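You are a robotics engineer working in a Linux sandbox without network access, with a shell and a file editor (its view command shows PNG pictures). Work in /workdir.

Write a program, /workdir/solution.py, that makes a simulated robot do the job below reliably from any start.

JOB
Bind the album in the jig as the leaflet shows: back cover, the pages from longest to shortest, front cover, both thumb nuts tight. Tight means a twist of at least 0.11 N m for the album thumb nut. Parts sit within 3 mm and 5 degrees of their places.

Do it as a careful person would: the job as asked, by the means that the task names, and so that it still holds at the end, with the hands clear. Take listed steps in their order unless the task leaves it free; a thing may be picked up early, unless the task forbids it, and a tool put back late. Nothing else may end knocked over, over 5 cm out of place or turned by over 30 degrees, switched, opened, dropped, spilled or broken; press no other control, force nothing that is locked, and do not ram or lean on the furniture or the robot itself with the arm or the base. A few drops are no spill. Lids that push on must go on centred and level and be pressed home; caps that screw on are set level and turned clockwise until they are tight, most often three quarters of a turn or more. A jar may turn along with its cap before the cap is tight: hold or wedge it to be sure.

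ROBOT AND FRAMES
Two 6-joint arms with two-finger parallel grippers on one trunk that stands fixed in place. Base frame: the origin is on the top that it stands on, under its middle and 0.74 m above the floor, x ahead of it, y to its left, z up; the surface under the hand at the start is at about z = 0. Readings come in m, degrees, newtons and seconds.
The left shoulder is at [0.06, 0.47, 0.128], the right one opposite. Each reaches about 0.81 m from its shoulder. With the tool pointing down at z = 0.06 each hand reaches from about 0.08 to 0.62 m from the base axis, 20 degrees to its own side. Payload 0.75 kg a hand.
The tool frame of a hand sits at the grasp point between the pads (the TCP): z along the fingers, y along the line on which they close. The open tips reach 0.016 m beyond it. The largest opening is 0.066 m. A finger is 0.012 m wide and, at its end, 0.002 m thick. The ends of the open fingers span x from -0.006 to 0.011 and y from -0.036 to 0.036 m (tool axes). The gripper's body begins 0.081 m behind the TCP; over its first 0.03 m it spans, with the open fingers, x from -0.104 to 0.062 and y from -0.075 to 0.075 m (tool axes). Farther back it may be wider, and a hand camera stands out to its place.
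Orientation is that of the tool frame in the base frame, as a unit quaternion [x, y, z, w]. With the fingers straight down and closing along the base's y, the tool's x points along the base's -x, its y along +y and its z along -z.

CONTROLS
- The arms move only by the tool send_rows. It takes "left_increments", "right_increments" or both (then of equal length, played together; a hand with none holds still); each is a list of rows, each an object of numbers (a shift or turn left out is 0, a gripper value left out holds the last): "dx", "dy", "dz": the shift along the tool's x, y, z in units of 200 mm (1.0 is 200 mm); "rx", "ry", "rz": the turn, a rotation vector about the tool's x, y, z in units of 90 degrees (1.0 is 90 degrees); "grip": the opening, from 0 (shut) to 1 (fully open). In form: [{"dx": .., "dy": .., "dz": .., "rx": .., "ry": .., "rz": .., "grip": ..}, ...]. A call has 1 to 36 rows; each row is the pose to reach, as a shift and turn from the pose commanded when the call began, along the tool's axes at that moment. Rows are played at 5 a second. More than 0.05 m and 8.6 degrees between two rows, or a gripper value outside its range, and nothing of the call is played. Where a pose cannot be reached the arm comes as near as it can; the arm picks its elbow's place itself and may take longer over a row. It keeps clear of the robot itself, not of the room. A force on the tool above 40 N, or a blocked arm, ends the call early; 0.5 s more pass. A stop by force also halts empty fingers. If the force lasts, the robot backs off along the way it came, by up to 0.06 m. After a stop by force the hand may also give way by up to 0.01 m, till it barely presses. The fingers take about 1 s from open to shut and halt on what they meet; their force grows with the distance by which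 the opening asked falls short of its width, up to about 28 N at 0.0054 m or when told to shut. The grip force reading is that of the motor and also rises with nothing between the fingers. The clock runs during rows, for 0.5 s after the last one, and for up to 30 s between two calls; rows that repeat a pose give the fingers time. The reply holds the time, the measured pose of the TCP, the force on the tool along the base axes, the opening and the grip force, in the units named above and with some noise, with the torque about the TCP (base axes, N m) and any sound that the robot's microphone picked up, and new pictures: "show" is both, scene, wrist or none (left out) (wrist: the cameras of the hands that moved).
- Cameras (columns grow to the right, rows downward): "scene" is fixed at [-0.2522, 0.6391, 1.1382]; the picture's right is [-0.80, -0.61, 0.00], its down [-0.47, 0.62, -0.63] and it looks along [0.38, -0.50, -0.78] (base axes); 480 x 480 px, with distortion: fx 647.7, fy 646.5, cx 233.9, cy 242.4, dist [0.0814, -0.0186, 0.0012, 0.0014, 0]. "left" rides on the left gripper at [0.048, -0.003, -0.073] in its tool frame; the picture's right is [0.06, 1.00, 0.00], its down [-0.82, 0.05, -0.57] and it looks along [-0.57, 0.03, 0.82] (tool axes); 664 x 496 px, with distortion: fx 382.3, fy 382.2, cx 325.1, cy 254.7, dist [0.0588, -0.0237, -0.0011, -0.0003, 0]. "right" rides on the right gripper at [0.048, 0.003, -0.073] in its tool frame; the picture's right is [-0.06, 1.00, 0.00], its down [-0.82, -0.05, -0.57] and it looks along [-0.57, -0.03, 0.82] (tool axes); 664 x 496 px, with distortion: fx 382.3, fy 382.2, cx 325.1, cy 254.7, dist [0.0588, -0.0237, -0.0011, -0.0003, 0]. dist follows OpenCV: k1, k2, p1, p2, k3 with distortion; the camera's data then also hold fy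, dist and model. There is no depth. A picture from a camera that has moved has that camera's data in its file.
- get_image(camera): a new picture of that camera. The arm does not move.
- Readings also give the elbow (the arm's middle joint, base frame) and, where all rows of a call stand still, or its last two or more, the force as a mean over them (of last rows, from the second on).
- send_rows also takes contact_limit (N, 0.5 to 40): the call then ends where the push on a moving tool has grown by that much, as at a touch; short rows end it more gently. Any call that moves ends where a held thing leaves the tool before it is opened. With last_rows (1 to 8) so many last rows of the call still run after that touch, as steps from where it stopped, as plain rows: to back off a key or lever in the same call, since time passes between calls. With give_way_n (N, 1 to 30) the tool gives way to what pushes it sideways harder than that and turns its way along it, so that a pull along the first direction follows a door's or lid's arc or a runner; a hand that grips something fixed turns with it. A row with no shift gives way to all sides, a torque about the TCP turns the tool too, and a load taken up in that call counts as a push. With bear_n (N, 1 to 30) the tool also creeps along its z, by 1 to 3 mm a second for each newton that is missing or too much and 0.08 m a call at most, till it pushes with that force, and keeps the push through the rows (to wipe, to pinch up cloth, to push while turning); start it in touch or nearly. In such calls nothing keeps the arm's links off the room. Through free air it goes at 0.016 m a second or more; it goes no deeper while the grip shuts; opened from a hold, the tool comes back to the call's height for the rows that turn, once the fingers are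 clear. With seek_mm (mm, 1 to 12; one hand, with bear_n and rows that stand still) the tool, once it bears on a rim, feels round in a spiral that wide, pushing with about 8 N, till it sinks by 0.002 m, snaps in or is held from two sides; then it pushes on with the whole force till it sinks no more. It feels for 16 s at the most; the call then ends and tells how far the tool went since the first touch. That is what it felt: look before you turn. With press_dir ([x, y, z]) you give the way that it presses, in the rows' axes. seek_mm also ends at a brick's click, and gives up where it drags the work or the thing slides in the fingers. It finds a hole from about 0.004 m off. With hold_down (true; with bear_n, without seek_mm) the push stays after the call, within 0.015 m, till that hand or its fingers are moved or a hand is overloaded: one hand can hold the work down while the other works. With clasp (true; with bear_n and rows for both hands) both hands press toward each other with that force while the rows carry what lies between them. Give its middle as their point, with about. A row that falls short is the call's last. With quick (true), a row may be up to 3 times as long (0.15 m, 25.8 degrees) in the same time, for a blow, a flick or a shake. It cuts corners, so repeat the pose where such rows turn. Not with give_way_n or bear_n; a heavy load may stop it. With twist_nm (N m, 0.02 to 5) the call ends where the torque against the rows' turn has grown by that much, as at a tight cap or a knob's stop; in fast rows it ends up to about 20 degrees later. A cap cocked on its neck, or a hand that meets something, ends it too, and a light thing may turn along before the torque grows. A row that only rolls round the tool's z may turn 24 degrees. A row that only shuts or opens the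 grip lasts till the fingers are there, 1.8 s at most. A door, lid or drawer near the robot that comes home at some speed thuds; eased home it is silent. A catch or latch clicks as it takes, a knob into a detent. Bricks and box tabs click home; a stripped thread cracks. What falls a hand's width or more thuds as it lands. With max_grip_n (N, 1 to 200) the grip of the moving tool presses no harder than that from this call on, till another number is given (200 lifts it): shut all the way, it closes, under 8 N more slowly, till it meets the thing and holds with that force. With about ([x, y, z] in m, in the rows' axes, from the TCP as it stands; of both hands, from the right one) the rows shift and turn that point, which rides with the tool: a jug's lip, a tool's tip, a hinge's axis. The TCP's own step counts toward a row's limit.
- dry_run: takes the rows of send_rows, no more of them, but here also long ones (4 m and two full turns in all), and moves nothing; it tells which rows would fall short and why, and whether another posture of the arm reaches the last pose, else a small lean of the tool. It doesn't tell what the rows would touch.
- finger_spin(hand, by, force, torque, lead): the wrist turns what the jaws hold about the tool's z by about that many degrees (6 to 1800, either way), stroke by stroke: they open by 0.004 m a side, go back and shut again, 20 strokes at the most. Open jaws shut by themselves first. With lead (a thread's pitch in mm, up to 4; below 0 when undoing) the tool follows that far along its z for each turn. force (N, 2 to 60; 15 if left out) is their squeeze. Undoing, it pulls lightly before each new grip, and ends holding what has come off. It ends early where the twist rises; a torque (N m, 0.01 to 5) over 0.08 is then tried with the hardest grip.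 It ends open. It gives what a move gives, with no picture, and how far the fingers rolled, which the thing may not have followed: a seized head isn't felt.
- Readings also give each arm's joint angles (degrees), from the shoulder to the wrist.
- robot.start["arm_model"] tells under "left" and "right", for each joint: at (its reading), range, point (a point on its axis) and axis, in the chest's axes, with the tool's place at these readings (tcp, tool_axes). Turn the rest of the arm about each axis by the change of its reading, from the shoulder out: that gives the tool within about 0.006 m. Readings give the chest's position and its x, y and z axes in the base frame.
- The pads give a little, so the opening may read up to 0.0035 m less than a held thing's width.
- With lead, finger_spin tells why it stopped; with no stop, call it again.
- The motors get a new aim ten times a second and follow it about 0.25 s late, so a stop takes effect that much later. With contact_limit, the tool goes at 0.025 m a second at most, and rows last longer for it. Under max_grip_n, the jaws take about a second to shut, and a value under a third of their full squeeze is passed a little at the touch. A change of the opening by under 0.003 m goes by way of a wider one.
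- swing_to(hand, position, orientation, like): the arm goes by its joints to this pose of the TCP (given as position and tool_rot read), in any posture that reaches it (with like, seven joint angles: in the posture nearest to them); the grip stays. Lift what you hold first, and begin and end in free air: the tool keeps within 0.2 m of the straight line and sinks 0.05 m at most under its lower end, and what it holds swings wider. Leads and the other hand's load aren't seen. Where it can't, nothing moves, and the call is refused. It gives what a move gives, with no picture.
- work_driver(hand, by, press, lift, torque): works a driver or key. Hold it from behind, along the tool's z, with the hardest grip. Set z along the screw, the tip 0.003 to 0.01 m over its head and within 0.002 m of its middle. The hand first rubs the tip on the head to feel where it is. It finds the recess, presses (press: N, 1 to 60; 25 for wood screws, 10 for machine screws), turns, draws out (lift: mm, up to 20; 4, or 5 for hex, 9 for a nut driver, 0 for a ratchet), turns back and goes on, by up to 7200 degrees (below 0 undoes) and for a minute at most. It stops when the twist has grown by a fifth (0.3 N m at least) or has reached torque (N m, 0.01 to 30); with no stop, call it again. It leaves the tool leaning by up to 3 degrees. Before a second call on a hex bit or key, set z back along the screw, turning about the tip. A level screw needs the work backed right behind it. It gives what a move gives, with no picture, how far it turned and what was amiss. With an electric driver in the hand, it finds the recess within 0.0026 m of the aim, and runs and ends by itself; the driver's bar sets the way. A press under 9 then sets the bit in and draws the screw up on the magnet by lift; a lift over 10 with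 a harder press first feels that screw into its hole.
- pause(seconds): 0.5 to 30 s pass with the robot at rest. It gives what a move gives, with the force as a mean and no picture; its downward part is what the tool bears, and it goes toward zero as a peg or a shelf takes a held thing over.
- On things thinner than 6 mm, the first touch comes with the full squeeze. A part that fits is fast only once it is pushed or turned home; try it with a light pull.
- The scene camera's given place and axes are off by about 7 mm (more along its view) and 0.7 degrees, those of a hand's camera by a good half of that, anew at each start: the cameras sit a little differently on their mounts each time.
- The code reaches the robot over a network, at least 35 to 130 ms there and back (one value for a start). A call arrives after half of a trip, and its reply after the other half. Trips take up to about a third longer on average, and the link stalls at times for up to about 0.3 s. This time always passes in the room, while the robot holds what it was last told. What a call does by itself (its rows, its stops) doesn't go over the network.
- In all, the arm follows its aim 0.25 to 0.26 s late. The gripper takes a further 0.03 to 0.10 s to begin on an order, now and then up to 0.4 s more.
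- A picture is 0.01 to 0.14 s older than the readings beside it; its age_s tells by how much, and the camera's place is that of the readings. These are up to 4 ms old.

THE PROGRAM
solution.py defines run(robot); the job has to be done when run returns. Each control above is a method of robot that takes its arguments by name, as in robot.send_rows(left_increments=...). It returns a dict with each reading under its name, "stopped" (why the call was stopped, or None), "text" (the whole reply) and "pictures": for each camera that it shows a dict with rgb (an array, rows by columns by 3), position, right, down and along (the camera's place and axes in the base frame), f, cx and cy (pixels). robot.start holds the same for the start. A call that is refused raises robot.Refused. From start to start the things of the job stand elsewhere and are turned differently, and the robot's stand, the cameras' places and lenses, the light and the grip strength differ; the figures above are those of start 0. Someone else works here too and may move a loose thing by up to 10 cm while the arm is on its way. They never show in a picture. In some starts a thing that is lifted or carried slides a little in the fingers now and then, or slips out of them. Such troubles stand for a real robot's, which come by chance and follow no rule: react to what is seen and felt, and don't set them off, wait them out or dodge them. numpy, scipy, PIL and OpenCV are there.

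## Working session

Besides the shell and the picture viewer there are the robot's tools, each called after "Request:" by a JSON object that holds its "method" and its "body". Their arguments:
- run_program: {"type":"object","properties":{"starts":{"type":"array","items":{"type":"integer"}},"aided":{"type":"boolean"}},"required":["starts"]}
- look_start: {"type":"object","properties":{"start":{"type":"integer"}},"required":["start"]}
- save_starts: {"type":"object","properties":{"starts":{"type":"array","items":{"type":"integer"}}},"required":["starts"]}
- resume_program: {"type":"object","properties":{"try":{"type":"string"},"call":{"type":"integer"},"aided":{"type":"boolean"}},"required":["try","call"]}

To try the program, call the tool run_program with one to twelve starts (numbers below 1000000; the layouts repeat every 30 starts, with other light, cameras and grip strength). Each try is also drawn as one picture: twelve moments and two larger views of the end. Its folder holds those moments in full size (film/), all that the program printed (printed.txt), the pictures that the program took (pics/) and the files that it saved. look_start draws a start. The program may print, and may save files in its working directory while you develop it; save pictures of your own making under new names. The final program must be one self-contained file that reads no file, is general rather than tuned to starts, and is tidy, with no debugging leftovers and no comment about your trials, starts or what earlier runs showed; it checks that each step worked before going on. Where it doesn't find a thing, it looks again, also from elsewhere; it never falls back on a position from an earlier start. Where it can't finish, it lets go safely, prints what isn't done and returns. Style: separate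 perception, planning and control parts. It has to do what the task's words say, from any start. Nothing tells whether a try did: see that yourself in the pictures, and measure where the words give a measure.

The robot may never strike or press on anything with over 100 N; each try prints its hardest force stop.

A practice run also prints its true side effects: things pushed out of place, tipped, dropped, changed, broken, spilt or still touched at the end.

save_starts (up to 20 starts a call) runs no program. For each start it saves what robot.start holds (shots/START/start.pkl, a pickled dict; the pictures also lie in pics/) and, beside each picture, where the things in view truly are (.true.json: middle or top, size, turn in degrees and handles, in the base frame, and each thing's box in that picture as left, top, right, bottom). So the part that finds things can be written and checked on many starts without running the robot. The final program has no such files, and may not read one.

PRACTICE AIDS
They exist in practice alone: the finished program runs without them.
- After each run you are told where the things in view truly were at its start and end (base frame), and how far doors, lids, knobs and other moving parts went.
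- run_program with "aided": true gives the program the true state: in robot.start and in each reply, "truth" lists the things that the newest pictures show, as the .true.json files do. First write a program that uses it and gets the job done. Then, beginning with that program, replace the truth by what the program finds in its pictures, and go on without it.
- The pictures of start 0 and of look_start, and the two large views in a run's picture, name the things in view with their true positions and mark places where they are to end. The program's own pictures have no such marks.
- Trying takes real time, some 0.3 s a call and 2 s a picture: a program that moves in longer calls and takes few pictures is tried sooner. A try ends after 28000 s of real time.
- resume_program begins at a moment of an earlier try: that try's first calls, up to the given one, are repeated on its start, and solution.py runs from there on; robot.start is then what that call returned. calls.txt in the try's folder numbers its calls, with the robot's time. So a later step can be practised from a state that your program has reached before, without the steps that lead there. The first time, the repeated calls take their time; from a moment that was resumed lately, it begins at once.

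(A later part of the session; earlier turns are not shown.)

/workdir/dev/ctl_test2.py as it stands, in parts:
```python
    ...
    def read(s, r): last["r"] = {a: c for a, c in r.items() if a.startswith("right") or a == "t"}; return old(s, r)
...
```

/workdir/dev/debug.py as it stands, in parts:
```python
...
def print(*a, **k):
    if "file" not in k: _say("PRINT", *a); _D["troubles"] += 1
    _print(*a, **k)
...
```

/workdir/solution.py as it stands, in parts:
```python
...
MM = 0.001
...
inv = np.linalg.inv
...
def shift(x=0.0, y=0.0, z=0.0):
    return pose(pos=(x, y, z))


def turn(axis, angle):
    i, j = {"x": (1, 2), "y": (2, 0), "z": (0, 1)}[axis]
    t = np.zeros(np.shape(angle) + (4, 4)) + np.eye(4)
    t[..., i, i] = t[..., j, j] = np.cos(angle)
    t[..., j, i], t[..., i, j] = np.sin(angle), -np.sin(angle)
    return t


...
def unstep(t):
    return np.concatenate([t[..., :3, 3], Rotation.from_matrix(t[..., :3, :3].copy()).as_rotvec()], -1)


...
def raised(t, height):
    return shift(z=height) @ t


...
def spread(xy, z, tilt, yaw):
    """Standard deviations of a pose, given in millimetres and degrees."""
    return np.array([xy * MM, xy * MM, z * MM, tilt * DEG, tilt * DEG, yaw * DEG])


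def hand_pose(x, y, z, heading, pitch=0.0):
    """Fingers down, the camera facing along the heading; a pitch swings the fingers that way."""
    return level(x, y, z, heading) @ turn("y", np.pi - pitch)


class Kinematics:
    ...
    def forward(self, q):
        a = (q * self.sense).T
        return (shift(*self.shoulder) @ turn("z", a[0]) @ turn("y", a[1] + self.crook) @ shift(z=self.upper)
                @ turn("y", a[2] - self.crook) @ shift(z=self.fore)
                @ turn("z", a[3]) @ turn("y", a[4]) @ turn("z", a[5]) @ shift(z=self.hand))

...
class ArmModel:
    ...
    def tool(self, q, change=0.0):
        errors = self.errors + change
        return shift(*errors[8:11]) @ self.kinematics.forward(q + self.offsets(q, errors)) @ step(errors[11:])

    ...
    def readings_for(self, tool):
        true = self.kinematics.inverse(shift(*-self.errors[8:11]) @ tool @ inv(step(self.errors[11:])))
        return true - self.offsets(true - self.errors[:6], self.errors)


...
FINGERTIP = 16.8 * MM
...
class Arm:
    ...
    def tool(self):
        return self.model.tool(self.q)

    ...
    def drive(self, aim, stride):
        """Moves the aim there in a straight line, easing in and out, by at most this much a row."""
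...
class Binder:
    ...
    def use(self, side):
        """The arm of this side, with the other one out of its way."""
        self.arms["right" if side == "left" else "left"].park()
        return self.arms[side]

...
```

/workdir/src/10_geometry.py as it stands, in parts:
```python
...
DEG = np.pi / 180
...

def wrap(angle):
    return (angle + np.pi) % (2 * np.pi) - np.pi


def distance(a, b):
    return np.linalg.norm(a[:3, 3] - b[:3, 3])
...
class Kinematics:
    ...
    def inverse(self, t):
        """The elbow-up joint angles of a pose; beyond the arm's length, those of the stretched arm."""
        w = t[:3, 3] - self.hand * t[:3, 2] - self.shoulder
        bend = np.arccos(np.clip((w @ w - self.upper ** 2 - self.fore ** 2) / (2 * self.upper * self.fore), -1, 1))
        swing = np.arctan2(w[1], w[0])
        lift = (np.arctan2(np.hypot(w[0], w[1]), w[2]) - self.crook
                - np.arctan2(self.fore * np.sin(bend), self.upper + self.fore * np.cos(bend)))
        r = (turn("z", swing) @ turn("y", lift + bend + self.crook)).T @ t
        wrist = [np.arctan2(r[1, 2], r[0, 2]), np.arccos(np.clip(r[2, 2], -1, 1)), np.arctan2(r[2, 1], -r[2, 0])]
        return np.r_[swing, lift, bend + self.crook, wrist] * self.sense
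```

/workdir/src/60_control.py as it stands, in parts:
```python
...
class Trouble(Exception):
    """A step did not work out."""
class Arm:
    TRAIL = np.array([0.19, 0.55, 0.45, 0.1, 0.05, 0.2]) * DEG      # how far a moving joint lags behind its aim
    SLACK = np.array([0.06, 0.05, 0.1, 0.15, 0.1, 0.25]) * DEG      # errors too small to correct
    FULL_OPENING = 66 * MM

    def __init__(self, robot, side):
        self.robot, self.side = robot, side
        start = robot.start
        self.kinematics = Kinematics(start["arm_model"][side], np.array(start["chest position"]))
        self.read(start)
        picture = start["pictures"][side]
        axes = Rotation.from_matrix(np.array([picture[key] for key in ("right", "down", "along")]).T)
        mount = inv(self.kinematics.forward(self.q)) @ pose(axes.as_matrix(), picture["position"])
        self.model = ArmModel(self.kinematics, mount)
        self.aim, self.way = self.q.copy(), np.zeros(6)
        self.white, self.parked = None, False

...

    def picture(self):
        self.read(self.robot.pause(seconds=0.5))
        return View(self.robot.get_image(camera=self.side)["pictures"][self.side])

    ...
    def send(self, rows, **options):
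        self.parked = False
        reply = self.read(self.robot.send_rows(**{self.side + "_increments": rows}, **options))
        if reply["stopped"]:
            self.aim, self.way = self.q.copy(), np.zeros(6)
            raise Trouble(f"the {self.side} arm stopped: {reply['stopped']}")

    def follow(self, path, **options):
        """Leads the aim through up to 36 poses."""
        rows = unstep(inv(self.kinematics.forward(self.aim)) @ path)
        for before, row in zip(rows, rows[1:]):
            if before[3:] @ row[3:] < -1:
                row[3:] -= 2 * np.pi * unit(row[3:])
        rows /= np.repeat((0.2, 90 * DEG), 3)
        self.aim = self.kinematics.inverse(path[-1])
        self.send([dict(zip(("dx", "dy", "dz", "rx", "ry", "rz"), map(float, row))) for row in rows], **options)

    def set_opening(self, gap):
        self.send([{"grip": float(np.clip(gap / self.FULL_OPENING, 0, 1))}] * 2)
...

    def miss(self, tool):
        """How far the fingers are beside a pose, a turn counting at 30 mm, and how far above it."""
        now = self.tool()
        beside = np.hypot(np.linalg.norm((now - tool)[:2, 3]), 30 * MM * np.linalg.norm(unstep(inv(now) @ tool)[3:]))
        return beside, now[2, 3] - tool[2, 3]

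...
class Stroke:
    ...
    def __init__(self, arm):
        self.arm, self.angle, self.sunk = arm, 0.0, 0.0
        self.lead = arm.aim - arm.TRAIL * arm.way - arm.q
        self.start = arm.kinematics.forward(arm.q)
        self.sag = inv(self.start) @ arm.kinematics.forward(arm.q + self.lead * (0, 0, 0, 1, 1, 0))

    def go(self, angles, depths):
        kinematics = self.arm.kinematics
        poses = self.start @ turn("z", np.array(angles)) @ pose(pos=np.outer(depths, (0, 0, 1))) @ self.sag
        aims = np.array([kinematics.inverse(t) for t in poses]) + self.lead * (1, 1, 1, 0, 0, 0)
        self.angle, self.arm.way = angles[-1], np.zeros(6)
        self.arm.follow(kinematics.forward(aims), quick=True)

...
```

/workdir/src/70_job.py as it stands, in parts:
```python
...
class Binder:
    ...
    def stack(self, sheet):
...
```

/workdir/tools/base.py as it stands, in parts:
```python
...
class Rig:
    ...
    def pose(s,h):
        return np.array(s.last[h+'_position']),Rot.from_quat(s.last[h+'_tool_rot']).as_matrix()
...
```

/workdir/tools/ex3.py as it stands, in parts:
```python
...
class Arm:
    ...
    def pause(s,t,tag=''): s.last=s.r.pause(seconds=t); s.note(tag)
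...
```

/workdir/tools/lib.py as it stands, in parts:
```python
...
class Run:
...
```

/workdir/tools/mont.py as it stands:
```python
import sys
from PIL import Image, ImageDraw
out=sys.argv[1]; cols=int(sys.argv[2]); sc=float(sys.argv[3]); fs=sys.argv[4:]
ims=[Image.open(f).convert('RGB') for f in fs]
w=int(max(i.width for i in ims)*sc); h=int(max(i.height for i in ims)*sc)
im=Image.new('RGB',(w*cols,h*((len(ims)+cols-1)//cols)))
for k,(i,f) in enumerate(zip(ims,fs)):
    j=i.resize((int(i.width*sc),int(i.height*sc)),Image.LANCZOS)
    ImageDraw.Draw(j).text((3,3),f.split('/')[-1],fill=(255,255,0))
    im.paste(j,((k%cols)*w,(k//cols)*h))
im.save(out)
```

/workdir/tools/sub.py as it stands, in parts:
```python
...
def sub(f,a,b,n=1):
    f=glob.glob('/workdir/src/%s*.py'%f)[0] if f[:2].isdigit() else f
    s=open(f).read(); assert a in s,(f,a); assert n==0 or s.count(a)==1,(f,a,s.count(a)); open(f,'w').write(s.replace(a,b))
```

View /workdir/start0/pics/000_scene.png

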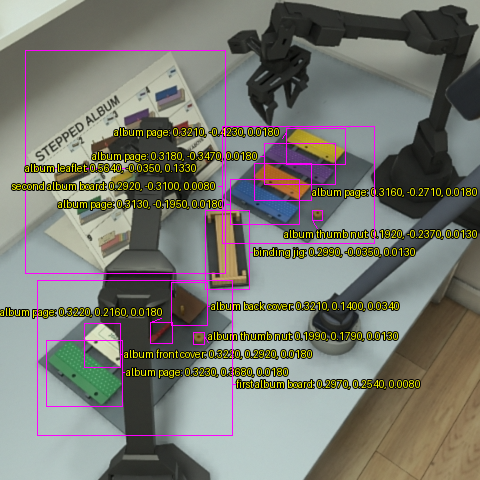

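```bash
cd /workdir && ls view | head -60; python3 tools/mont.py view/m.png 2 1 runs/028_start31/fit_011.jpg runs/028_start32/fit_011.jpg runs/028_start33/fit_011.jpg runs/028_start34/fit_011.jpg
```

```text
a.png
e0_lboard.png
e10_backtop.png
e11_backside.png
e12_lboard.png
e13_nut.png
e1_leaf.png
e2_leaf2.png
e3_jigtop.png
e4_jigside.png
e5_jigend.png
e6_jigend2.png
e7_jigend3.png
e8_jiglow.png
g1.png
g2.png
g3.png
g4.png
g5.png
g6.png
jigT.pkl
m.png
src_v1
state.py
```

View /workdir/view/m.png

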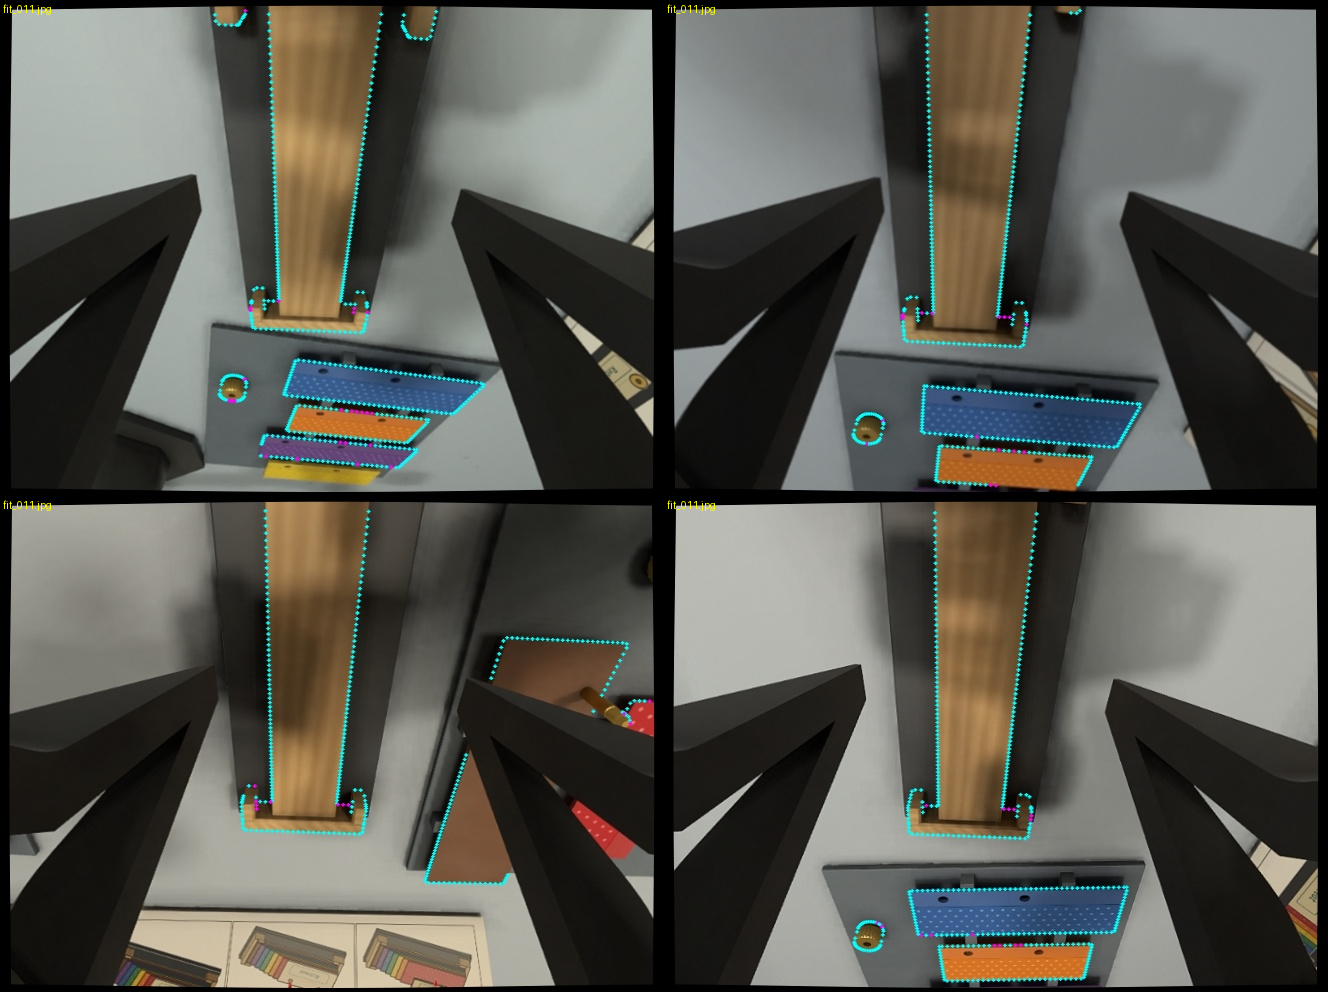

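```bash
cd /workdir && python3 tools/mont.py view/m.png 2 1 view/e1_leaf.png view/e2_leaf2.png view/e3_jigtop.png view/e4_jigside.png
```

```text
(no output)
```

View /workdir/view/m.png

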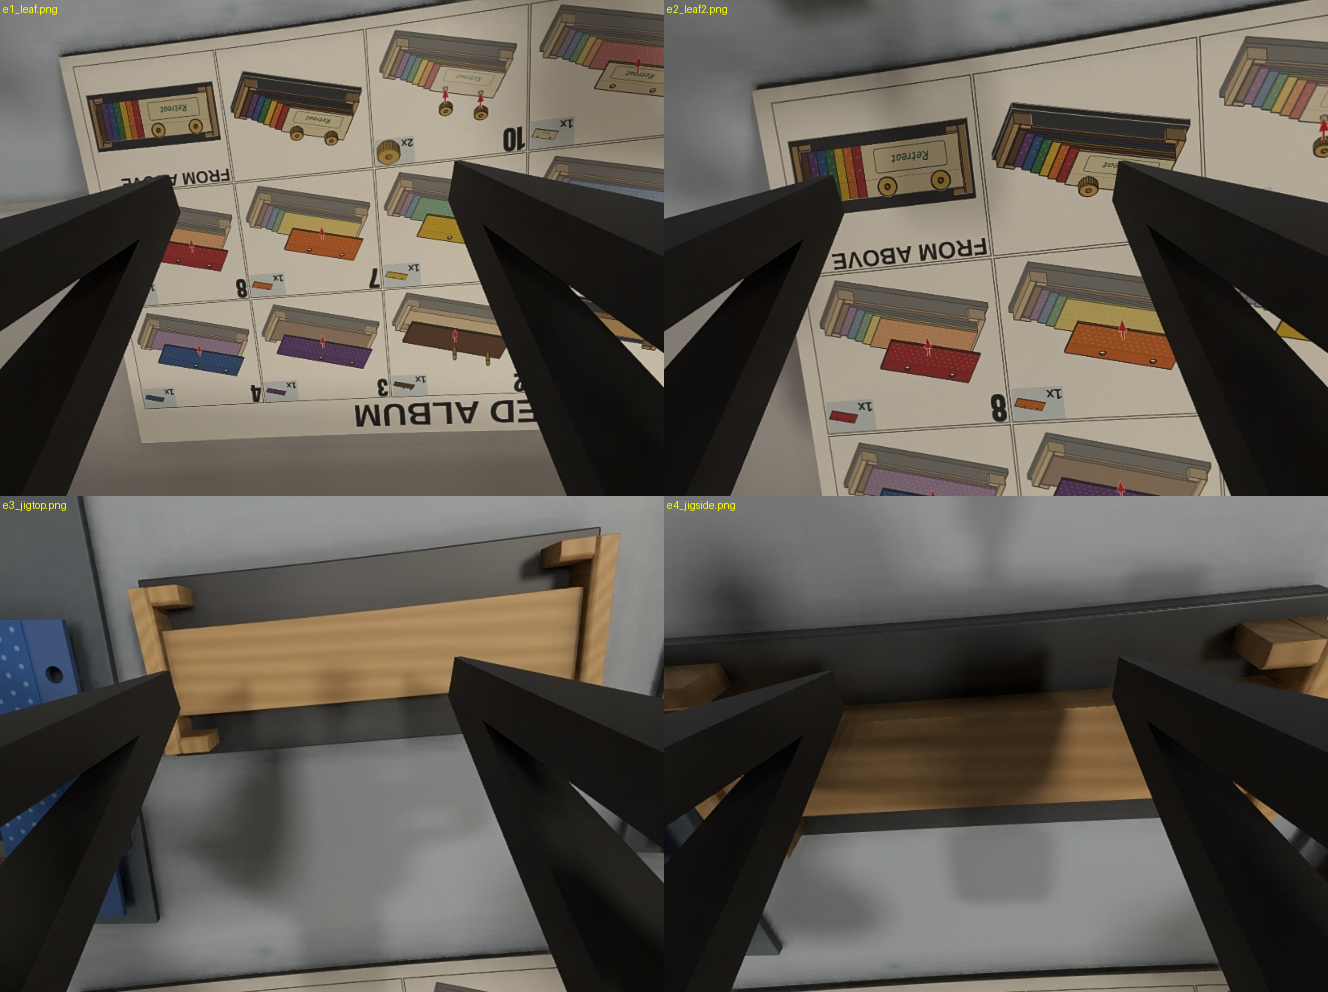

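```bash
cd /workdir && cat > tools/t23.py <<'E'
exec(open('tools/lib.py').read())
for tag in ['014','028_start31','028_start32','028_start33','028_start34']:
    R=Run(tag); M=R.D['moves']
    for side in ('left','right'):
        A=np.array([(a0,q0,a1,q1) for s,t,a0,q0,g,a1,q1 in M if s==side])/DEG
        if len(A)<30: continue
        dq=A[:,3]-A[:,1]; lead=A[:,2]-A[:,3]; q=A[:,3]*DEG
        up,fo=np.sin(q[:,1]+11.2*DEG),np.sin(q[:,1]+q[:,2])
        out=[]
        for j,load in ((0,0*up),(1,up+fo-1.4),(2,0*up),(3,0*up),(4,0*up),(5,0*up)):
            m=abs(dq[:,j])>(1 if j!=3 else .5); s=np.sign(dq[m,j])
            if m.sum()<6: out.append('-'); continue
            X=np.c_[np.ones(m.sum()),s,load[m],s*load[m]][:,:4 if j==1 else 2]
            c=least_squares(lambda c:X@c-lead[m,j],np.zeros(X.shape[1]),loss='soft_l1',f_scale=.1).x
            out.append('%s sd%.2f'%(c,1.48*np.median(abs(X@c-lead[m,j]))))
        print(tag,side[0],len(A),' '.join(out))
E
python3 tools/t23.py
```

```text
014 l 105 [-0.03  0.18] sd0.20 [ 0.02  0.67 -0.96  0.57] sd0.17 [-0.43  0.32] sd0.43 [-0.07  0.36] sd0.41 [ 0.23 -0.02] sd0.30 [-0.02  0.43] sd0.31
014 r 101 [-0.11  0.19] sd0.19 [-0.46  0.62 -1.09  0.62] sd0.17 [-0.15  0.39] sd0.23 [ 0.76 -0.01] sd0.34 [0.12 0.07] sd0.24 [-0.3   0.29] sd0.32
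028_start31 l 152 [0.   0.14] sd0.37 [ 0.13  0.69 -1.25  0.47] sd0.22 [-0.46  0.4 ] sd0.40 [ 0.03 -0.04] sd0.46 [0.36 0.14] sd0.27 [0.02 0.19] sd0.51
028_start31 r 124 [-0.08  0.19] sd0.19 [-0.54  0.58 -1.2   0.45] sd0.19 [-0.07  0.31] sd0.31 [0.36 0.02] sd0.35 [0.1  0.11] sd0.25 [-0.15  0.33] sd0.27
028_start32 l 51 [-0.07  0.22] sd0.16 [-0.33  0.7  -0.98  0.55] sd0.15 [-0.15  0.3 ] sd0.27 [-0.11 -0.37] sd0.34 [-0.07  0.1 ] sd0.19 [-0.07  0.23] sd0.21
028_start32 r 290 [0.07 0.2 ] sd0.18 [ 0.03  0.63 -1.1   0.25] sd0.19 [-0.03  0.42] sd0.42 [0.22 0.07] sd0.39 [-0.03  0.1 ] sd0.36 [0.05 0.23] sd0.24
028_start33 r 175 [-0.05  0.14] sd0.19 [-0.07  0.62 -1.06  0.49] sd0.22 [-0.05  0.51] sd0.63 [0.08 0.13] sd0.38 [0.04 0.06] sd0.52 [-0.2   0.18] sd0.32
028_start34 l 102 [0.03 0.16] sd0.23 [-0.15  0.69 -1.    0.97] sd0.25 [-0.41  0.31] sd0.29 [ 0.1  -0.02] sd0.37 [0.3  0.15] sd0.24 [0.09 0.27] sd0.41
028_start34 r 156 [-0.04  0.16] sd0.22 [-0.08  0.67 -1.06  0.25] sd0.19 [-0.33  0.36] sd0.26 [ 0.41 -0.03] sd0.46 [0.27 0.03] sd0.27 [0.01 0.27] sd0.36
```

```bash
cd /workdir && cat tools/sub.py && cp -r src view/src_v2 && cat > dev/ctl_test3.py <<'E'

import itertools
class Arm2(Arm):
    TRAIL = np.array([0.18, 0.47, 0.36, 0.08, 0.08, 0.25]) * DEG
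    ONWARD_ERROR = np.array([0.04, 0.08, 0.12, 0.1, 0.12, 0.15]) * DEG
    REVERSAL_ERROR = np.array([0.08, 0.3, 0.25, 0.15, 0.15, 0.25]) * DEG
    CARE = spread(0.5, 1.5, 0.4, 0.5)

    def lag(self, q, way):
        a = q * self.kinematics.sense
        load = np.sin(a[1] + self.kinematics.crook) + np.sin(a[1] + a[2])
        lag = self.TRAIL * way
        lag[1] = load * (lag[1] - 1.05 * DEG * self.kinematics.sense[1])
        return lag

    def goal_for(self, tool):
        exact = self.model.readings_for(tool)
        tips = self.kinematics.forward(exact + 1e-6 * np.eye(7, 6, -1)) @ shift(z=FINGERTIP)
        slopes = (unstep(inv(tips[0]) @ tips[1:]) / 1e-6 / self.CARE).T
        choices = []
        for moving in map(np.array, itertools.product((False, True), repeat=6)):
            change = np.where(moving, 0, self.q - exact)
            change[moving] = -np.linalg.pinv(slopes[:, moving]) @ slopes @ change
            way = np.sign(exact + change - self.q)
            errors = np.where(way == self.way, self.ONWARD_ERROR, self.REVERSAL_ERROR) * moving
            cost = ((slopes @ change) ** 2).sum() + ((slopes * errors) ** 2).sum() + (change ** 2).sum() / (3 * DEG) ** 2
            choices.append((cost, exact + change, moving))
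        return min(choices, key=lambda choice: choice[0])[1:]

    def move(self, tool, stride=35 * MM):
        goal, moving = self.goal_for(tool)
        way = np.where(moving, np.sign(goal - self.q), self.way)
        lead = self.aim - self.q + self.lag(goal, way) - self.lag(self.q, self.way)
        self.way = way
        self.drive(np.where(moving, goal + np.clip(lead, -2.5 * DEG, 2.5 * DEG), self.aim), stride)


def run(robot):
    import pickle
    b = Binder(robot); arm = b.use("right"); out = []
    poses = [shift(0.241, 0.131, 0.09) @ turn("x", 10 * DEG) @ hand_pose(0, 0, 0, 0, -20 * DEG), hand_pose(0.332, 0.08, 0.09, -90 * DEG, 20 * DEG),
             hand_pose(0.28, -0.0, 0.09, 60 * DEG, 0), hand_pose(0.3, -0.3, 0.09, 0, 0)]
    for k, p in enumerate(poses):
        for cls in (Arm, Arm2):
            arm.__class__ = cls
            for rep in range(2):
                arm.move(raised(p, 32 * MM) @ shift(0, (-1) ** rep * 50 * MM, 0))
                for h in (30, 23, 16, 11, 7, 3, 0, -3, -6):
                    t = raised(p, h * MM); arm.move(t, 8 * MM if h < 30 else 35 * MM)
                    e = arm.tool() @ shift(z=15 * MM); t = t @ shift(z=15 * MM)
                    out.append((k, cls is Arm2, rep, h, *(e - t)[:3, 3] / MM, *unstep(inv(t) @ e)[3:] / DEG))
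    pickle.dump(out, open("ctl.pkl", "wb"))
E
cat src/*.py dev/ctl_test3.py > solution.py
```

```text
import glob
def sub(f,a,b,n=1):
    f=glob.glob('/workdir/src/%s*.py'%f)[0] if f[:2].isdigit() else f
    s=open(f).read(); assert a in s,(f,a); assert n==0 or s.count(a)==1,(f,a,s.count(a)); open(f,'w').write(s.replace(a,b))
```

Request:
{"method": "run_program", "body": {"starts": [33,32], "aided": true}}

```text
start 33: the program ran to its end; ended at 201 s after 161 calls; force stops 0; side effects: none; picture: runs/030_start33/film.png
truly, at the start (base frame, m): binding jig middle [0.266, 0.134, 0.013], turned 0.0 degrees; album back cover middle [0.329, 0.249, 0.034], turned 0.0 degrees; album page middle [0.315, -0.241, 0.018], turned -3.0 degrees; album page middle [0.323, -0.089, 0.018], turned -3.0 degrees; album page middle [0.327, 0.477, 0.018], turned 0.0 degrees; album page middle [0.311, -0.317, 0.018], turned -3.0 degrees; album page middle [0.319, -0.165, 0.018], turned -3.0 degrees; album page middle [0.328, 0.325, 0.018], turned 0.0 degrees; album front cover middle [0.328, 0.401, 0.018], turned 0.0 degrees; album thumb nut middle [0.199, -0.121, 0.013], turned -93.0 degrees; second album board middle [0.292, -0.202, 0.008], turned -93.0 degrees; album leaflet middle [0.581, 0.08, 0.133], turned -89.0 degrees; first album board middle [0.303, 0.363, 0.008], turned -90.0 degrees
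truly, at the end (base frame, m): binding jig middle [0.266, 0.134, 0.013], turned 0.0 degrees; album back cover middle [0.329, 0.249, 0.034], turned 0.0 degrees; album page middle [0.315, -0.241, 0.018], turned -3.0 degrees; album page middle [0.323, -0.089, 0.018], turned -3.0 degrees; album page middle [0.327, 0.477, 0.018], turned 0.0 degrees; album page middle [0.311, -0.317, 0.018], turned -3.0 degrees; album page middle [0.319, -0.165, 0.018], turned -3.0 degrees; album page middle [0.328, 0.325, 0.018], turned 0.0 degrees; album front cover middle [0.328, 0.401, 0.018], turned 0.0 degrees; album thumb nut middle [0.206, 0.287, 0.013], turned -90.0 degrees; album thumb nut middle [0.199, -0.121, 0.013], turned -93.0 degrees; second album board middle [0.292, -0.202, 0.008], turned -93.0 degrees; first album board middle [0.303, 0.363, 0.008], turned -90.0 degrees

start 32: the program ran to its end; ended at 198 s after 161 calls; force stops 0; side effects: none; picture: runs/030_start32/film.png
truly, at the start (base frame, m): binding jig middle [0.335, 0.07, 0.013], turned -90.0 degrees; album back cover middle [0.355, 0.242, 0.034], turned -3.0 degrees; album page middle [0.376, -0.266, 0.018], turned -3.0 degrees; album page middle [0.385, -0.114, 0.018], turned -3.0 degrees; album page middle [0.368, 0.47, 0.018], turned -3.0 degrees; album page middle [0.371, -0.342, 0.018], turned -3.0 degrees; album page middle [0.381, -0.19, 0.018], turned -3.0 degrees; album page middle [0.359, 0.318, 0.018], turned -3.0 degrees; album front cover middle [0.363, 0.394, 0.018], turned -3.0 degrees; album thumb nut middle [0.261, -0.145, 0.013], turned -93.0 degrees; second album board middle [0.353, -0.227, 0.008], turned -93.0 degrees; first album board middle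 [0.336, 0.358, 0.008], turned -93.0 degrees; album leaflet middle [0.627, 0.058, 0.133], turned -92.0 degrees
truly, at the end (base frame, m): binding jig middle [0.335, 0.07, 0.013], turned -90.0 degrees; album back cover middle [0.355, 0.242, 0.034], turned -3.0 degrees; album page middle [0.376, -0.266, 0.018], turned -3.0 degrees; album page middle [0.385, -0.114, 0.018], turned -3.0 degrees; album page middle [0.368, 0.47, 0.018], turned -3.0 degrees; album page middle [0.371, -0.342, 0.018], turned -3.0 degrees; album page middle [0.381, -0.19, 0.018], turned -3.0 degrees; album page middle [0.359, 0.318, 0.018], turned -3.0 degrees; album front cover middle [0.363, 0.394, 0.018], turned -3.0 degrees; album thumb nut middle [0.235, 0.287, 0.013], turned -93.0 degrees; album thumb nut middle [0.261, -0.145, 0.013], turned -93.0 degrees; second album board middle [0.353, -0.227, 0.008], turned -93.0 degrees; first album board middle [0.336, 0.358, 0.008], turned -93.0 degrees
```

```bash
cd /workdir && cat > tools/t24.py <<'E'
import numpy as np,pickle,glob,sys
np.set_printoptions(linewidth=200,suppress=True,precision=2)
A=np.vstack([np.array(pickle.load(open(f,'rb')),float) for f in glob.glob('runs/%s*/ctl.pkl'%sys.argv[1])])
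for k in np.unique(A[:,0]):
    for c in np.unique(A[:,1]):
        B=A[(A[:,0]==k)&(A[:,1]==c)]; F=B[B[:,3]==30]; B=B[B[:,3]<23]
        print(k,c,'rms',np.sqrt((B[:,4:]**2).mean(0)),'lateral p50/p90/max',np.percentile(np.hypot(B[:,4],B[:,5]),[50,90,100]),'z max %.1f'%abs(B[:,6]).max(),'first',np.sqrt((F[:,4:7]**2).mean(0)))
E
python3 tools/t24.py 030
```

```text
0.0 0.0 rms [13.15 30.28  9.48  0.52  0.32  0.33] lateral p50/p90/max [32.26 36.15 38.81] z max 17.6 first [16.54 36.7  15.69]
0.0 1.0 rms [14.27 32.32 15.27  1.39  0.54  0.65] lateral p50/p90/max [35.12 38.86 41.53] z max 26.0 first [14.93 36.07  9.2 ]
1.0 0.0 rms [34.78 78.48 22.35  0.51  0.75  0.32] lateral p50/p90/max [85.33 89.26 91.16] z max 33.9 first [35.76 83.89 29.22]
1.0 1.0 rms [35.04 79.65 22.83  0.51  1.05  0.31] lateral p50/p90/max [87.   89.83 92.59] z max 33.1 first [35.52 81.58 17.54]
2.0 0.0 rms [0.72 0.54 1.94 0.24 0.27 0.2 ] lateral p50/p90/max [0.68 1.49 1.7 ] z max 4.6 first [0.68 1.51 1.95]
2.0 1.0 rms [0.66 0.96 2.2  0.31 0.52 0.17] lateral p50/p90/max [0.89 1.98 2.29] z max 6.4 first [0.7  0.72 2.04]
3.0 0.0 rms [0.45 0.47 0.57 0.17 0.14 0.25] lateral p50/p90/max [0.55 1.05 1.29] z max 1.3 first [1.75 1.13 1.36]
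3.0 1.0 rms [0.54 0.61 0.88 0.26 0.23 0.19] lateral p50/p90/max [0.74 1.14 1.33] z max 2.3 first [1.34 1.58 1.84]
```

```bash
cd /workdir && python3 - <<'E'
s=open('dev/ctl_test3.py').read()
s=s[:s.index('def run(robot)')]
s+='''class Arm3(Arm2):
    SLACK = np.array([0.06, 0.05, 0.1, 0.15, 0.1, 0.25]) * DEG
    def goal_for(self, tool):
        goal = self.model.readings_for(tool)
        return goal, abs(goal - self.q) > self.SLACK
class Arm4(Arm2):
    REVERSAL_ERROR = np.array([0.06, 0.2, 0.15, 0.12, 0.12, 0.2]) * DEG
    ONWARD_ERROR = np.array([0.03, 0.04, 0.05, 0.05, 0.05, 0.1]) * DEG
    CARE = spread(0.4, 1.5, 0.3, 0.4)
    def move(self, tool, stride=35 * MM):
        goal, moving = self.goal_for(tool)
        way = np.where(moving, np.sign(goal - self.q), self.way)
        old = getattr(self, "bias", np.zeros(6))
        self.bias = old + np.array([0.7, 0.5, 0.5, 0.5, 0.5, 0.7]) * (self.aim - self.q - self.lag(self.q, self.way) - old)
        self.way = way
        self.drive(np.where(moving, goal + np.clip(self.bias + self.lag(goal, way), -2.5 * DEG, 2.5 * DEG), self.aim), stride)

def run(robot):
    import pickle
    b = Binder(robot); arm = b.use("right"); out = []; kin = arm.kinematics
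    poses = []
    for bend in (40, 55):
        q = np.array([66.31, 51.46, 34., 22.94, 92.68, 70.37]) * DEG; q[[1, 2, 4]] += np.array([-0.52, 1, -0.48]) * (bend - 34) * DEG
        t = kin.forward(q); t[2, 3] = 0.09; poses.append(t)
    poses += [hand_pose(0.28, -0.02, 0.09, 60 * DEG, 0)]
    for k, p in enumerate(poses):
        for c, cls in enumerate((Arm, Arm2, Arm3, Arm4)):
            arm.__class__ = cls
            for rep in range(1):
                arm.move(shift((-1) ** (k + c) * 20 * MM, -50 * MM, 32 * MM) @ p)
                for h in (30, 23, 16, 11, 7, 3, 0, -3, -6):
                    t = raised(p, h * MM); arm.move(t, 8 * MM if h < 30 else 35 * MM)
                    e = arm.tool() @ shift(z=15 * MM); t = t @ shift(z=15 * MM)
                    out.append((k, c, rep, h, *(e - t)[:3, 3] / MM, *unstep(inv(t) @ e)[3:] / DEG))
    pickle.dump(out, open("ctl.pkl", "wb"))
'''
open('dev/ctl_test4.py','w').write(s)
E
cat src/*.py dev/ctl_test4.py > solution.py
```

```text
(no output)
```

Request:
{"method": "run_program", "body": {"starts": [33,32,31,34], "aided": true}}

```text
start 33: the program ran to its end; ended at 146 s after 121 calls; force stops 0; side effects: none; picture: runs/031_start33/film.png
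truly, at the start (base frame, m): binding jig middle [0.266, 0.134, 0.013], turned 0.0 degrees; album back cover middle [0.329, 0.249, 0.034], turned 0.0 degrees; album page middle [0.315, -0.241, 0.018], turned -3.0 degrees; album page middle [0.323, -0.089, 0.018], turned -3.0 degrees; album page middle [0.327, 0.477, 0.018], turned 0.0 degrees; album page middle [0.311, -0.317, 0.018], turned -3.0 degrees; album page middle [0.319, -0.165, 0.018], turned -3.0 degrees; album page middle [0.328, 0.325, 0.018], turned 0.0 degrees; album front cover middle [0.328, 0.401, 0.018], turned 0.0 degrees; album thumb nut middle [0.199, -0.121, 0.013], turned -93.0 degrees; second album board middle [0.292, -0.202, 0.008], turned -93.0 degrees; album leaflet middle [0.581, 0.08, 0.133], turned -89.0 degrees; first album board middle [0.303, 0.363, 0.008], turned -90.0 degrees
truly, at the end (base frame, m): binding jig middle [0.266, 0.134, 0.013], turned 0.0 degrees; album back cover middle [0.329, 0.249, 0.034], turned 0.0 degrees; album page middle [0.315, -0.241, 0.018], turned -3.0 degrees; album page middle [0.323, -0.089, 0.018], turned -3.0 degrees; album page middle [0.327, 0.477, 0.018], turned 0.0 degrees; album page middle [0.311, -0.317, 0.018], turned -3.0 degrees; album page middle [0.319, -0.165, 0.018], turned -3.0 degrees; album page middle [0.328, 0.325, 0.018], turned 0.0 degrees; album front cover middle [0.328, 0.401, 0.018], turned 0.0 degrees; album thumb nut middle [0.206, 0.287, 0.013], turned -90.0 degrees; album thumb nut middle [0.199, -0.121, 0.013], turned -93.0 degrees; second album board middle [0.292, -0.202, 0.008], turned -93.0 degrees; first album board middle [0.303, 0.363, 0.008], turned -90.0 degrees; album leaflet middle [0.581, 0.08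, 0.133], turned -89.0 degrees

start 32: the program ran to its end; ended at 145 s after 121 calls; force stops 0; side effects: none; picture: runs/031_start32/film.png
truly, at the start (base frame, m): binding jig middle [0.335, 0.07, 0.013], turned -90.0 degrees; album back cover middle [0.355, 0.242, 0.034], turned -3.0 degrees; album page middle [0.376, -0.266, 0.018], turned -3.0 degrees; album page middle [0.385, -0.114, 0.018], turned -3.0 degrees; album page middle [0.368, 0.47, 0.018], turned -3.0 degrees; album page middle [0.371, -0.342, 0.018], turned -3.0 degrees; album page middle [0.381, -0.19, 0.018], turned -3.0 degrees; album page middle [0.359, 0.318, 0.018], turned -3.0 degrees; album front cover middle [0.363, 0.394, 0.018], turned -3.0 degrees; album thumb nut middle [0.261, -0.145, 0.013], turned -93.0 degrees; second album board middle [0.353, -0.227, 0.008], turned -93.0 degrees; first album board middle [0.336, 0.358, 0.008], turned -93.0 degrees; album leaflet middle [0.627, 0.058, 0.133], turned -92.0 degrees
truly, at the end (base frame, m): binding jig middle [0.335, 0.07, 0.013], turned -90.0 degrees; album back cover middle [0.355, 0.242, 0.034], turned -3.0 degrees; album page middle [0.376, -0.266, 0.018], turned -3.0 degrees; album page middle [0.385, -0.114, 0.018], turned -3.0 degrees; album page middle [0.368, 0.47, 0.018], turned -3.0 degrees; album page middle [0.371, -0.342, 0.018], turned -3.0 degrees; album page middle [0.381, -0.19, 0.018], turned -3.0 degrees; album page middle [0.359, 0.318, 0.018], turned -3.0 degrees; album front cover middle [0.363, 0.394, 0.018], turned -3.0 degrees; album thumb nut middle [0.235, 0.287, 0.013], turned -93.0 degrees; album thumb nut middle [0.261, -0.145, 0.013], turned -93.0 degrees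; first album board middle [0.336, 0.358, 0.008], turned -93.0 degrees; second album board middle [0.353, -0.227, 0.008], turned -93.0 degrees; album leaflet middle [0.627, 0.058, 0.133], turned -92.0 degrees

start 31: the program ran to its end; ended at 147 s after 121 calls; force stops 0; side effects: none; picture: runs/031_start31/film.png
truly, at the start (base frame, m): binding jig middle [0.285, -0.08, 0.013], turned -90.0 degrees; album back cover middle [0.314, 0.1, 0.034], turned 2.0 degrees; album page middle [0.323, -0.42, 0.018], turned -10.0 degrees; album page middle [0.349, -0.27, 0.018], turned -10.0 degrees; album page middle [0.307, 0.328, 0.018], turned 2.0 degrees; album page middle [0.31, -0.495, 0.018], turned -10.0 degrees; album page middle [0.336, -0.345, 0.018], turned -10.0 degrees; album page middle [0.311, 0.176, 0.018], turned 2.0 degrees; album front cover middle [0.309, 0.252, 0.018], turned 2.0 degrees; album thumb nut middle [0.191, 0.135, 0.013], turned -88.0 degrees; album thumb nut middle [0.223, -0.287, 0.013], turned -100.0 degrees; album leaflet middle [0.569, -0.062, 0.133], turned -92.0 degrees; first album board middle [0.285, 0.214, 0.008], turned -88.0 degrees; second album board middle [0.305, -0.378, 0.008], turned -100.0 degrees
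truly, at the end (base frame, m): binding jig middle [0.285, -0.08, 0.013], turned -90.0 degrees; album back cover middle [0.314, 0.1, 0.034], turned 2.0 degrees; album page middle [0.323, -0.42, 0.018], turned -10.0 degrees; album page middle [0.349, -0.27, 0.018], turned -10.0 degrees; album page middle [0.307, 0.328, 0.018], turned 2.0 degrees; album page middle [0.31, -0.495, 0.018], turned -10.0 degrees; album page middle [0.336, -0.345, 0.018], turned -10.0 degrees; album page middle [0.311, 0.176, 0.018], turned 2.0 degrees; album front cover middle [0.309, 0.252, 0.018], turned 2.0 degrees; album thumb nut middle [0.191, 0.135, 0.013], turned -88.0 degrees; album thumb nut middle [0.223, -0.287, 0.013], turned -100.0 degrees; first album board middle [0.285, 0.214, 0.008], turned -88.0 degrees; album leaflet middle [0.569, -0.062, 0.133], turned -92.0 degrees; second album board middle [0.305, -0.378, 0.008], turned -100.0 degrees

start 34: the program ran to its end; ended at 156 s after 121 calls; force stops 0; side effects: none; picture: runs/031_start34/film.png
truly, at the start (base frame, m): binding jig middle [0.235, 0.02, 0.013], turned -90.0 degrees; album back cover middle [0.303, 0.198, 0.034], turned 9.0 degrees; album page middle [0.287, -0.319, 0.018], turned 5.0 degrees; album page middle [0.275, -0.168, 0.018], turned 5.0 degrees; album page middle [0.269, 0.424, 0.018], turned 9.0 degrees; album page middle [0.293, -0.395, 0.018], turned 5.0 degrees; album page middle [0.281, -0.244, 0.018], turned 5.0 degrees; album page middle [0.292, 0.273, 0.018], turned 9.0 degrees; album front cover middle [0.28, 0.348, 0.018], turned 9.0 degrees; album thumb nut middle [0.177, 0.217, 0.013], turned -81.0 degrees; album thumb nut middle [0.156, -0.215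, 0.013], turned -85.0 degrees; second album board middle [0.259, -0.283, 0.008], turned -85.0 degrees; album leaflet middle [0.533, 0.038, 0.133], turned -89.0 degrees; first album board middle [0.261, 0.307, 0.008], turned -81.0 degrees
truly, at the end (base frame, m): binding jig middle [0.235, 0.02, 0.013], turned -90.0 degrees; album back cover middle [0.303, 0.198, 0.034], turned 9.0 degrees; album page middle [0.287, -0.319, 0.018], turned 5.0 degrees; album page middle [0.275, -0.168, 0.018], turned 5.0 degrees; album page middle [0.269, 0.424, 0.018], turned 9.0 degrees; album page middle [0.293, -0.395, 0.018], turned 5.0 degrees; album page middle [0.292, 0.273, 0.018], turned 9.0 degrees; album front cover middle [0.28, 0.348, 0.018], turned 9.0 degrees; album thumb nut middle [0.177, 0.217, 0.013], turned -81.0 degrees; album thumb nut middle [0.156, -0.215, 0.013], turned -85.0 degrees; first album board middle [0.261, 0.307, 0.008], turned -81.0 degrees; album leaflet middle [0.533, 0.038, 0.133], turned -89.0 degrees; second album board middle [0.259, -0.283, 0.008], turned -85.0 degrees
```

```bash
cd /workdir && python3 tools/t24.py 031
```

```text
0.0 0.0 rms [0.64 0.77 2.8  0.31 0.17 0.31] lateral p50/p90/max [0.73 1.76 2.4 ] z max 7.4 first [2.47 0.77 2.93]
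0.0 1.0 rms [0.69 1.15 3.14 0.85 0.44 0.33] lateral p50/p90/max [1.01 2.22 2.59] z max 7.9 first [0.27 0.7  0.89]
0.0 2.0 rms [0.69 0.87 1.76 0.22 0.15 0.21] lateral p50/p90/max [0.87 1.66 2.17] z max 3.4 first [0.82 0.84 1.97]
0.0 3.0 rms [0.73 0.64 1.84 0.4  0.33 0.13] lateral p50/p90/max [0.77 1.45 1.81] z max 3.9 first [0.59 0.36 3.61]
1.0 0.0 rms [0.86 0.73 1.47 0.3  0.25 0.25] lateral p50/p90/max [0.81 1.64 3.17] z max 3.4 first [0.45 0.74 2.74]
1.0 1.0 rms [0.88 1.18 1.97 0.49 0.3  0.23] lateral p50/p90/max [0.83 2.33 2.95] z max 5.5 first [0.61 0.73 1.43]
1.0 2.0 rms [0.78 0.78 1.42 0.24 0.13 0.2 ] lateral p50/p90/max [0.86 1.89 2.34] z max 4.1 first [0.92 1.15 0.54]
1.0 3.0 rms [0.69 0.45 1.31 0.23 0.24 0.15] lateral p50/p90/max [0.68 1.19 1.77] z max 2.7 first [0.65 1.46 2.03]
2.0 0.0 rms [0.36 0.52 1.01 0.13 0.2  0.23] lateral p50/p90/max [0.52 0.85 1.46] z max 4.1 first [0.78 0.9  1.87]
2.0 1.0 rms [0.55 0.86 1.37 0.19 0.38 0.22] lateral p50/p90/max [0.75 1.34 2.88] z max 3.4 first [1.3  1.88 1.39]
2.0 2.0 rms [0.7  0.8  1.63 0.12 0.35 0.2 ] lateral p50/p90/max [0.67 1.61 2.96] z max 4.2 first [0.79 0.84 1.53]
2.0 3.0 rms [0.44 0.53 0.99 0.15 0.17 0.18] lateral p50/p90/max [0.46 1.27 1.51] z max 2.1 first [1.08 1.74 0.93]
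```

```bash
cd /workdir && cat > /tmp/e1.py <<'E'
import sys; sys.path.insert(0,'tools')
from sub import sub
sub('10','import numpy as np\nimport cv2\n','from itertools import product\n\nimport cv2\nimport numpy as np\n')
sub('10','''        w = t[:3, 3] - self.hand * t[:3, 2] - self.shoulder
        bend = np.arccos(np.clip((w @ w - self.upper ** 2 - self.fore ** 2) / (2 * self.upper * self.fore), -1, 1))
        swing = np.arctan2(w[1], w[0])
        lift = (np.arctan2(np.hypot(w[0], w[1]), w[2]) - self.crook
                - np.arctan2(self.fore * np.sin(bend), self.upper + self.fore * np.cos(bend)))
        r = (turn("z", swing) @ turn("y", lift + bend + self.crook)).T @ t
        wrist = [np.arctan2(r[1, 2], r[0, 2]), np.arccos(np.clip(r[2, 2], -1, 1)), np.arctan2(r[2, 1], -r[2, 0])]
        return np.r_[swing, lift, bend + self.crook, wrist] * self.sense
''','''        x, y, z = np.moveaxis(t[..., :3, 3] - self.hand * t[..., :3, 2] - self.shoulder, -1, 0)
        stretch = (x ** 2 + y ** 2 + z ** 2 - self.upper ** 2 - self.fore ** 2) / (2 * self.upper * self.fore)
        swing, bend = np.arctan2(y, x), np.arccos(np.clip(stretch, -1, 1))
        lift = (np.arctan2(np.hypot(x, y), z) - self.crook
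                - np.arctan2(self.fore * np.sin(bend), self.upper + self.fore * np.cos(bend)))
        r = np.moveaxis(turn("y", -lift - bend - self.crook) @ turn("z", -swing) @ t, (-2, -1), (0, 1))
        wrist = [np.arctan2(r[1, 2], r[0, 2]), np.arccos(np.clip(r[2, 2], -1, 1)), np.arctan2(r[2, 1], -r[2, 0])]
        return np.stack([swing, lift, bend + self.crook] + wrist, -1) * self.sense
''')
sub('10','''def wrap(angle):
    return (angle + np.pi) % (2 * np.pi) - np.pi


''','')
# ---- control
sub('60','''    TRAIL = np.array([0.19, 0.55, 0.45, 0.1, 0.05, 0.2]) * DEG      # how far a moving joint lags behind its aim
    SLACK = np.array([0.06, 0.05, 0.1, 0.15, 0.1, 0.25]) * DEG      # errors too small to correct
''','''    TRAIL = np.array([0.18, 0.47, 0.36, 0.08, 0.08, 0.25]) * DEG            # of a moving joint behind its aim
    ONWARD_ERROR = np.array([0.03, 0.04, 0.05, 0.05, 0.05, 0.1]) * DEG      # of a step that keeps its way
    REVERSAL_ERROR = np.array([0.06, 0.2, 0.15, 0.12, 0.12, 0.2]) * DEG
    LEARNING = np.array([0.7, 0.5, 0.5, 0.5, 0.5, 0.7])
    CARE = spread(0.4, 1.5, 0.3, 0.4)                                       # errors of the fingers that weigh alike
''')
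sub('60','self.aim, self.way = self.q.copy(), np.zeros(6)\n        self.white','self.aim, self.way, self.bias = self.q.copy(), np.zeros(6), np.zeros(6)\n        self.white')
sub('60','''    def picture(self):
        self.read(self.robot.pause(seconds=0.5))
''','''    def rest(self, seconds):
        self.read(self.robot.pause(seconds=seconds))

    def picture(self):
        self.rest(0.5)
''')
sub('60','''        reply = self.read(self.robot.send_rows(**{self.side + "_increments": rows}, **options))
''','''        try:
            reply = self.read(self.robot.send_rows(**{self.side + "_increments": rows}, **options))
        except self.robot.Refused as reason:
            raise Trouble(f"a move of the {self.side} arm was refused: {reason}")
''')
sub('60','''        self.aim = self.kinematics.inverse(path[-1])
        self.send([dict(zip(("dx", "dy", "dz", "rx", "ry", "rz"), map(float, row))) for row in rows], **options)
''','''        self.send([dict(zip(("dx", "dy", "dz", "rx", "ry", "rz"), map(float, row))) for row in rows], **options)
        self.aim = self.kinematics.inverse(path[-1])
''')
s=open('src/60_control.py').read()
a=s.index('    def move(self'); b=s.index('    def miss(self')
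s=s[:a]+'''    def lag(self, q, way):
        """How far the joints rest behind their aims after moving this way; the shoulder's lag goes with its load."""
        angles = q * self.kinematics.sense
        load = np.sin(angles[1] + self.kinematics.crook) + np.sin(angles[1] + angles[2])
        lag = self.TRAIL * way
        lag[1] = load * (lag[1] - 1.05 * DEG * self.kinematics.sense[1])
        return lag

    def goal_for(self, tool):
        """Joint readings for a pose, and which joints are to move. One stays put where that promises less error."""
        exact = self.model.readings_for(tool)
        tips = self.kinematics.forward(exact + 1e-6 * np.eye(7, 6, -1)) @ shift(z=FINGERTIP)
        slopes = (unstep(inv(tips[0]) @ tips[1:]) / 1e-6 / self.CARE).T
        choices = []
        for moving in map(np.array, product((False, True), repeat=6)):
            change = np.where(moving, 0, self.q - exact)
            change[moving] = -np.linalg.pinv(slopes[:, moving]) @ slopes @ change
            onward = np.sign(exact + change - self.q) == self.way
            errors = slopes * np.where(onward, self.ONWARD_ERROR, self.REVERSAL_ERROR) * moving
            cost = np.linalg.norm(np.r_[slopes @ change, errors.ravel(), change / (3 * DEG)])
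            choices.append((cost, exact + change, moving))
        return min(choices, key=lambda choice: choice[0])[1:]

    def move(self, tool, stride=35 * MM):
        """One move to a pose. Each joint's aim leads by its lag, and by what else it has lately fallen short."""
        goal, moving = self.goal_for(tool)
        self.bias += self.LEARNING * (self.aim - self.q - self.lag(self.q, self.way) - self.bias)
        self.way = np.where(moving, np.sign(goal - self.q), self.way)
        lead = np.clip(self.bias + self.lag(goal, self.way), -2.5 * DEG, 2.5 * DEG)
        self.drive(np.where(moving, goal + lead, self.aim), stride)

'''+s[b:]
open('src/60_control.py','w').write(s)
sub('60','self.lead = arm.aim - arm.TRAIL * arm.way - arm.q','self.lead = arm.aim - arm.q - arm.lag(arm.q, arm.way) + arm.lag(arm.q, 0)')
sub('60','''        aims = np.array([kinematics.inverse(t) for t in poses]) + self.lead * (1, 1, 1, 0, 0, 0)
''','''        aims = kinematics.inverse(poses) + self.lead * (1, 1, 1, 0, 0, 0)
''')
E
python3 /tmp/e1.py && grep -n "wrap(" src/*.py; python3 - <<'E'
import json,glob
T=json.load(open('/workdir/shots/0/pics/000_scene.true.json'))
T=T if isinstance(T,list) else T['things']
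for t in T: print(t['name'],t['centre'],t['size'],t['yaw'],t.get('foot_top_z'))
E
grep -n "stack\|calls" runs/028_start33/calls.txt | head -3; cat tools/nuts.sh
```

```text
binding jig [0.299, -0.035, 0.013] [0.2, 0.084, 0.027] 132.0 [0.0, 0.027]
album back cover [0.321, 0.14, 0.034] [0.176, 0.056, 0.035] -1.0 [0.016, 0.051]
album page [0.318, -0.347, 0.018] [0.168, 0.056, 0.003] 2.0 [0.016, 0.019]
album page [0.313, -0.195, 0.018] [0.158, 0.056, 0.003] 2.0 [0.016, 0.019]
album page [0.323, 0.368, 0.018] [0.148, 0.056, 0.003] -1.0 [0.016, 0.019]
album page [0.321, -0.423, 0.018] [0.138, 0.056, 0.003] 2.0 [0.016, 0.019]
album page [0.316, -0.271, 0.018] [0.128, 0.056, 0.003] 2.0 [0.016, 0.019]
album page [0.322, 0.216, 0.018] [0.118, 0.056, 0.003] -1.0 [0.016, 0.019]
album front cover [0.322, 0.292, 0.018] [0.108, 0.056, 0.003] -1.0 [0.016, 0.019]
album thumb nut [0.199, 0.179, 0.013] [0.022, 0.022, 0.014] -91.0 [0.006, 0.02]
album thumb nut [0.192, -0.237, 0.013] [0.022, 0.022, 0.014] -88.0 [0.006, 0.02]
first album board [0.297, 0.254, 0.008] [0.304, 0.24, 0.016] -91.0 [0.0, 0.016]
album leaflet [0.564, -0.035, 0.133] [0.42, 0.193, 0.265] -90.0 [0.0, 0.265]
second album board [0.292, -0.31, 0.008] [0.304, 0.24, 0.016] -88.0 [0.0, 0.016]
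#!/bin/bash
# compact view of the nut stage
grep "STEP\|PRINT\|on post\|follow\|truth\|Error" $1/log.txt | python3 -c "
import sys,re
buf=[]
for l in sys.stdin:
    m=re.search(r'follow (\d+) q6 (\S+) twist (\S+) None \[(.*?)\] F \[(.*?)\] gap (\S+)',l)
    if m:
        z=float(m[4].split()[2]); buf.append('%.0f:%.2f'%(float(m[2]),float(m[3]))+('(z%.0f F%.0f)'%(z,float(m[5].split(',')[2])) if int(m[1])>3 else '')); continue
    if buf: print('      ',' '.join(buf)); buf=[]
    print(re.sub(' +',' ',l.strip())[:200])
if buf: print('      ',' '.join(buf))
"
```

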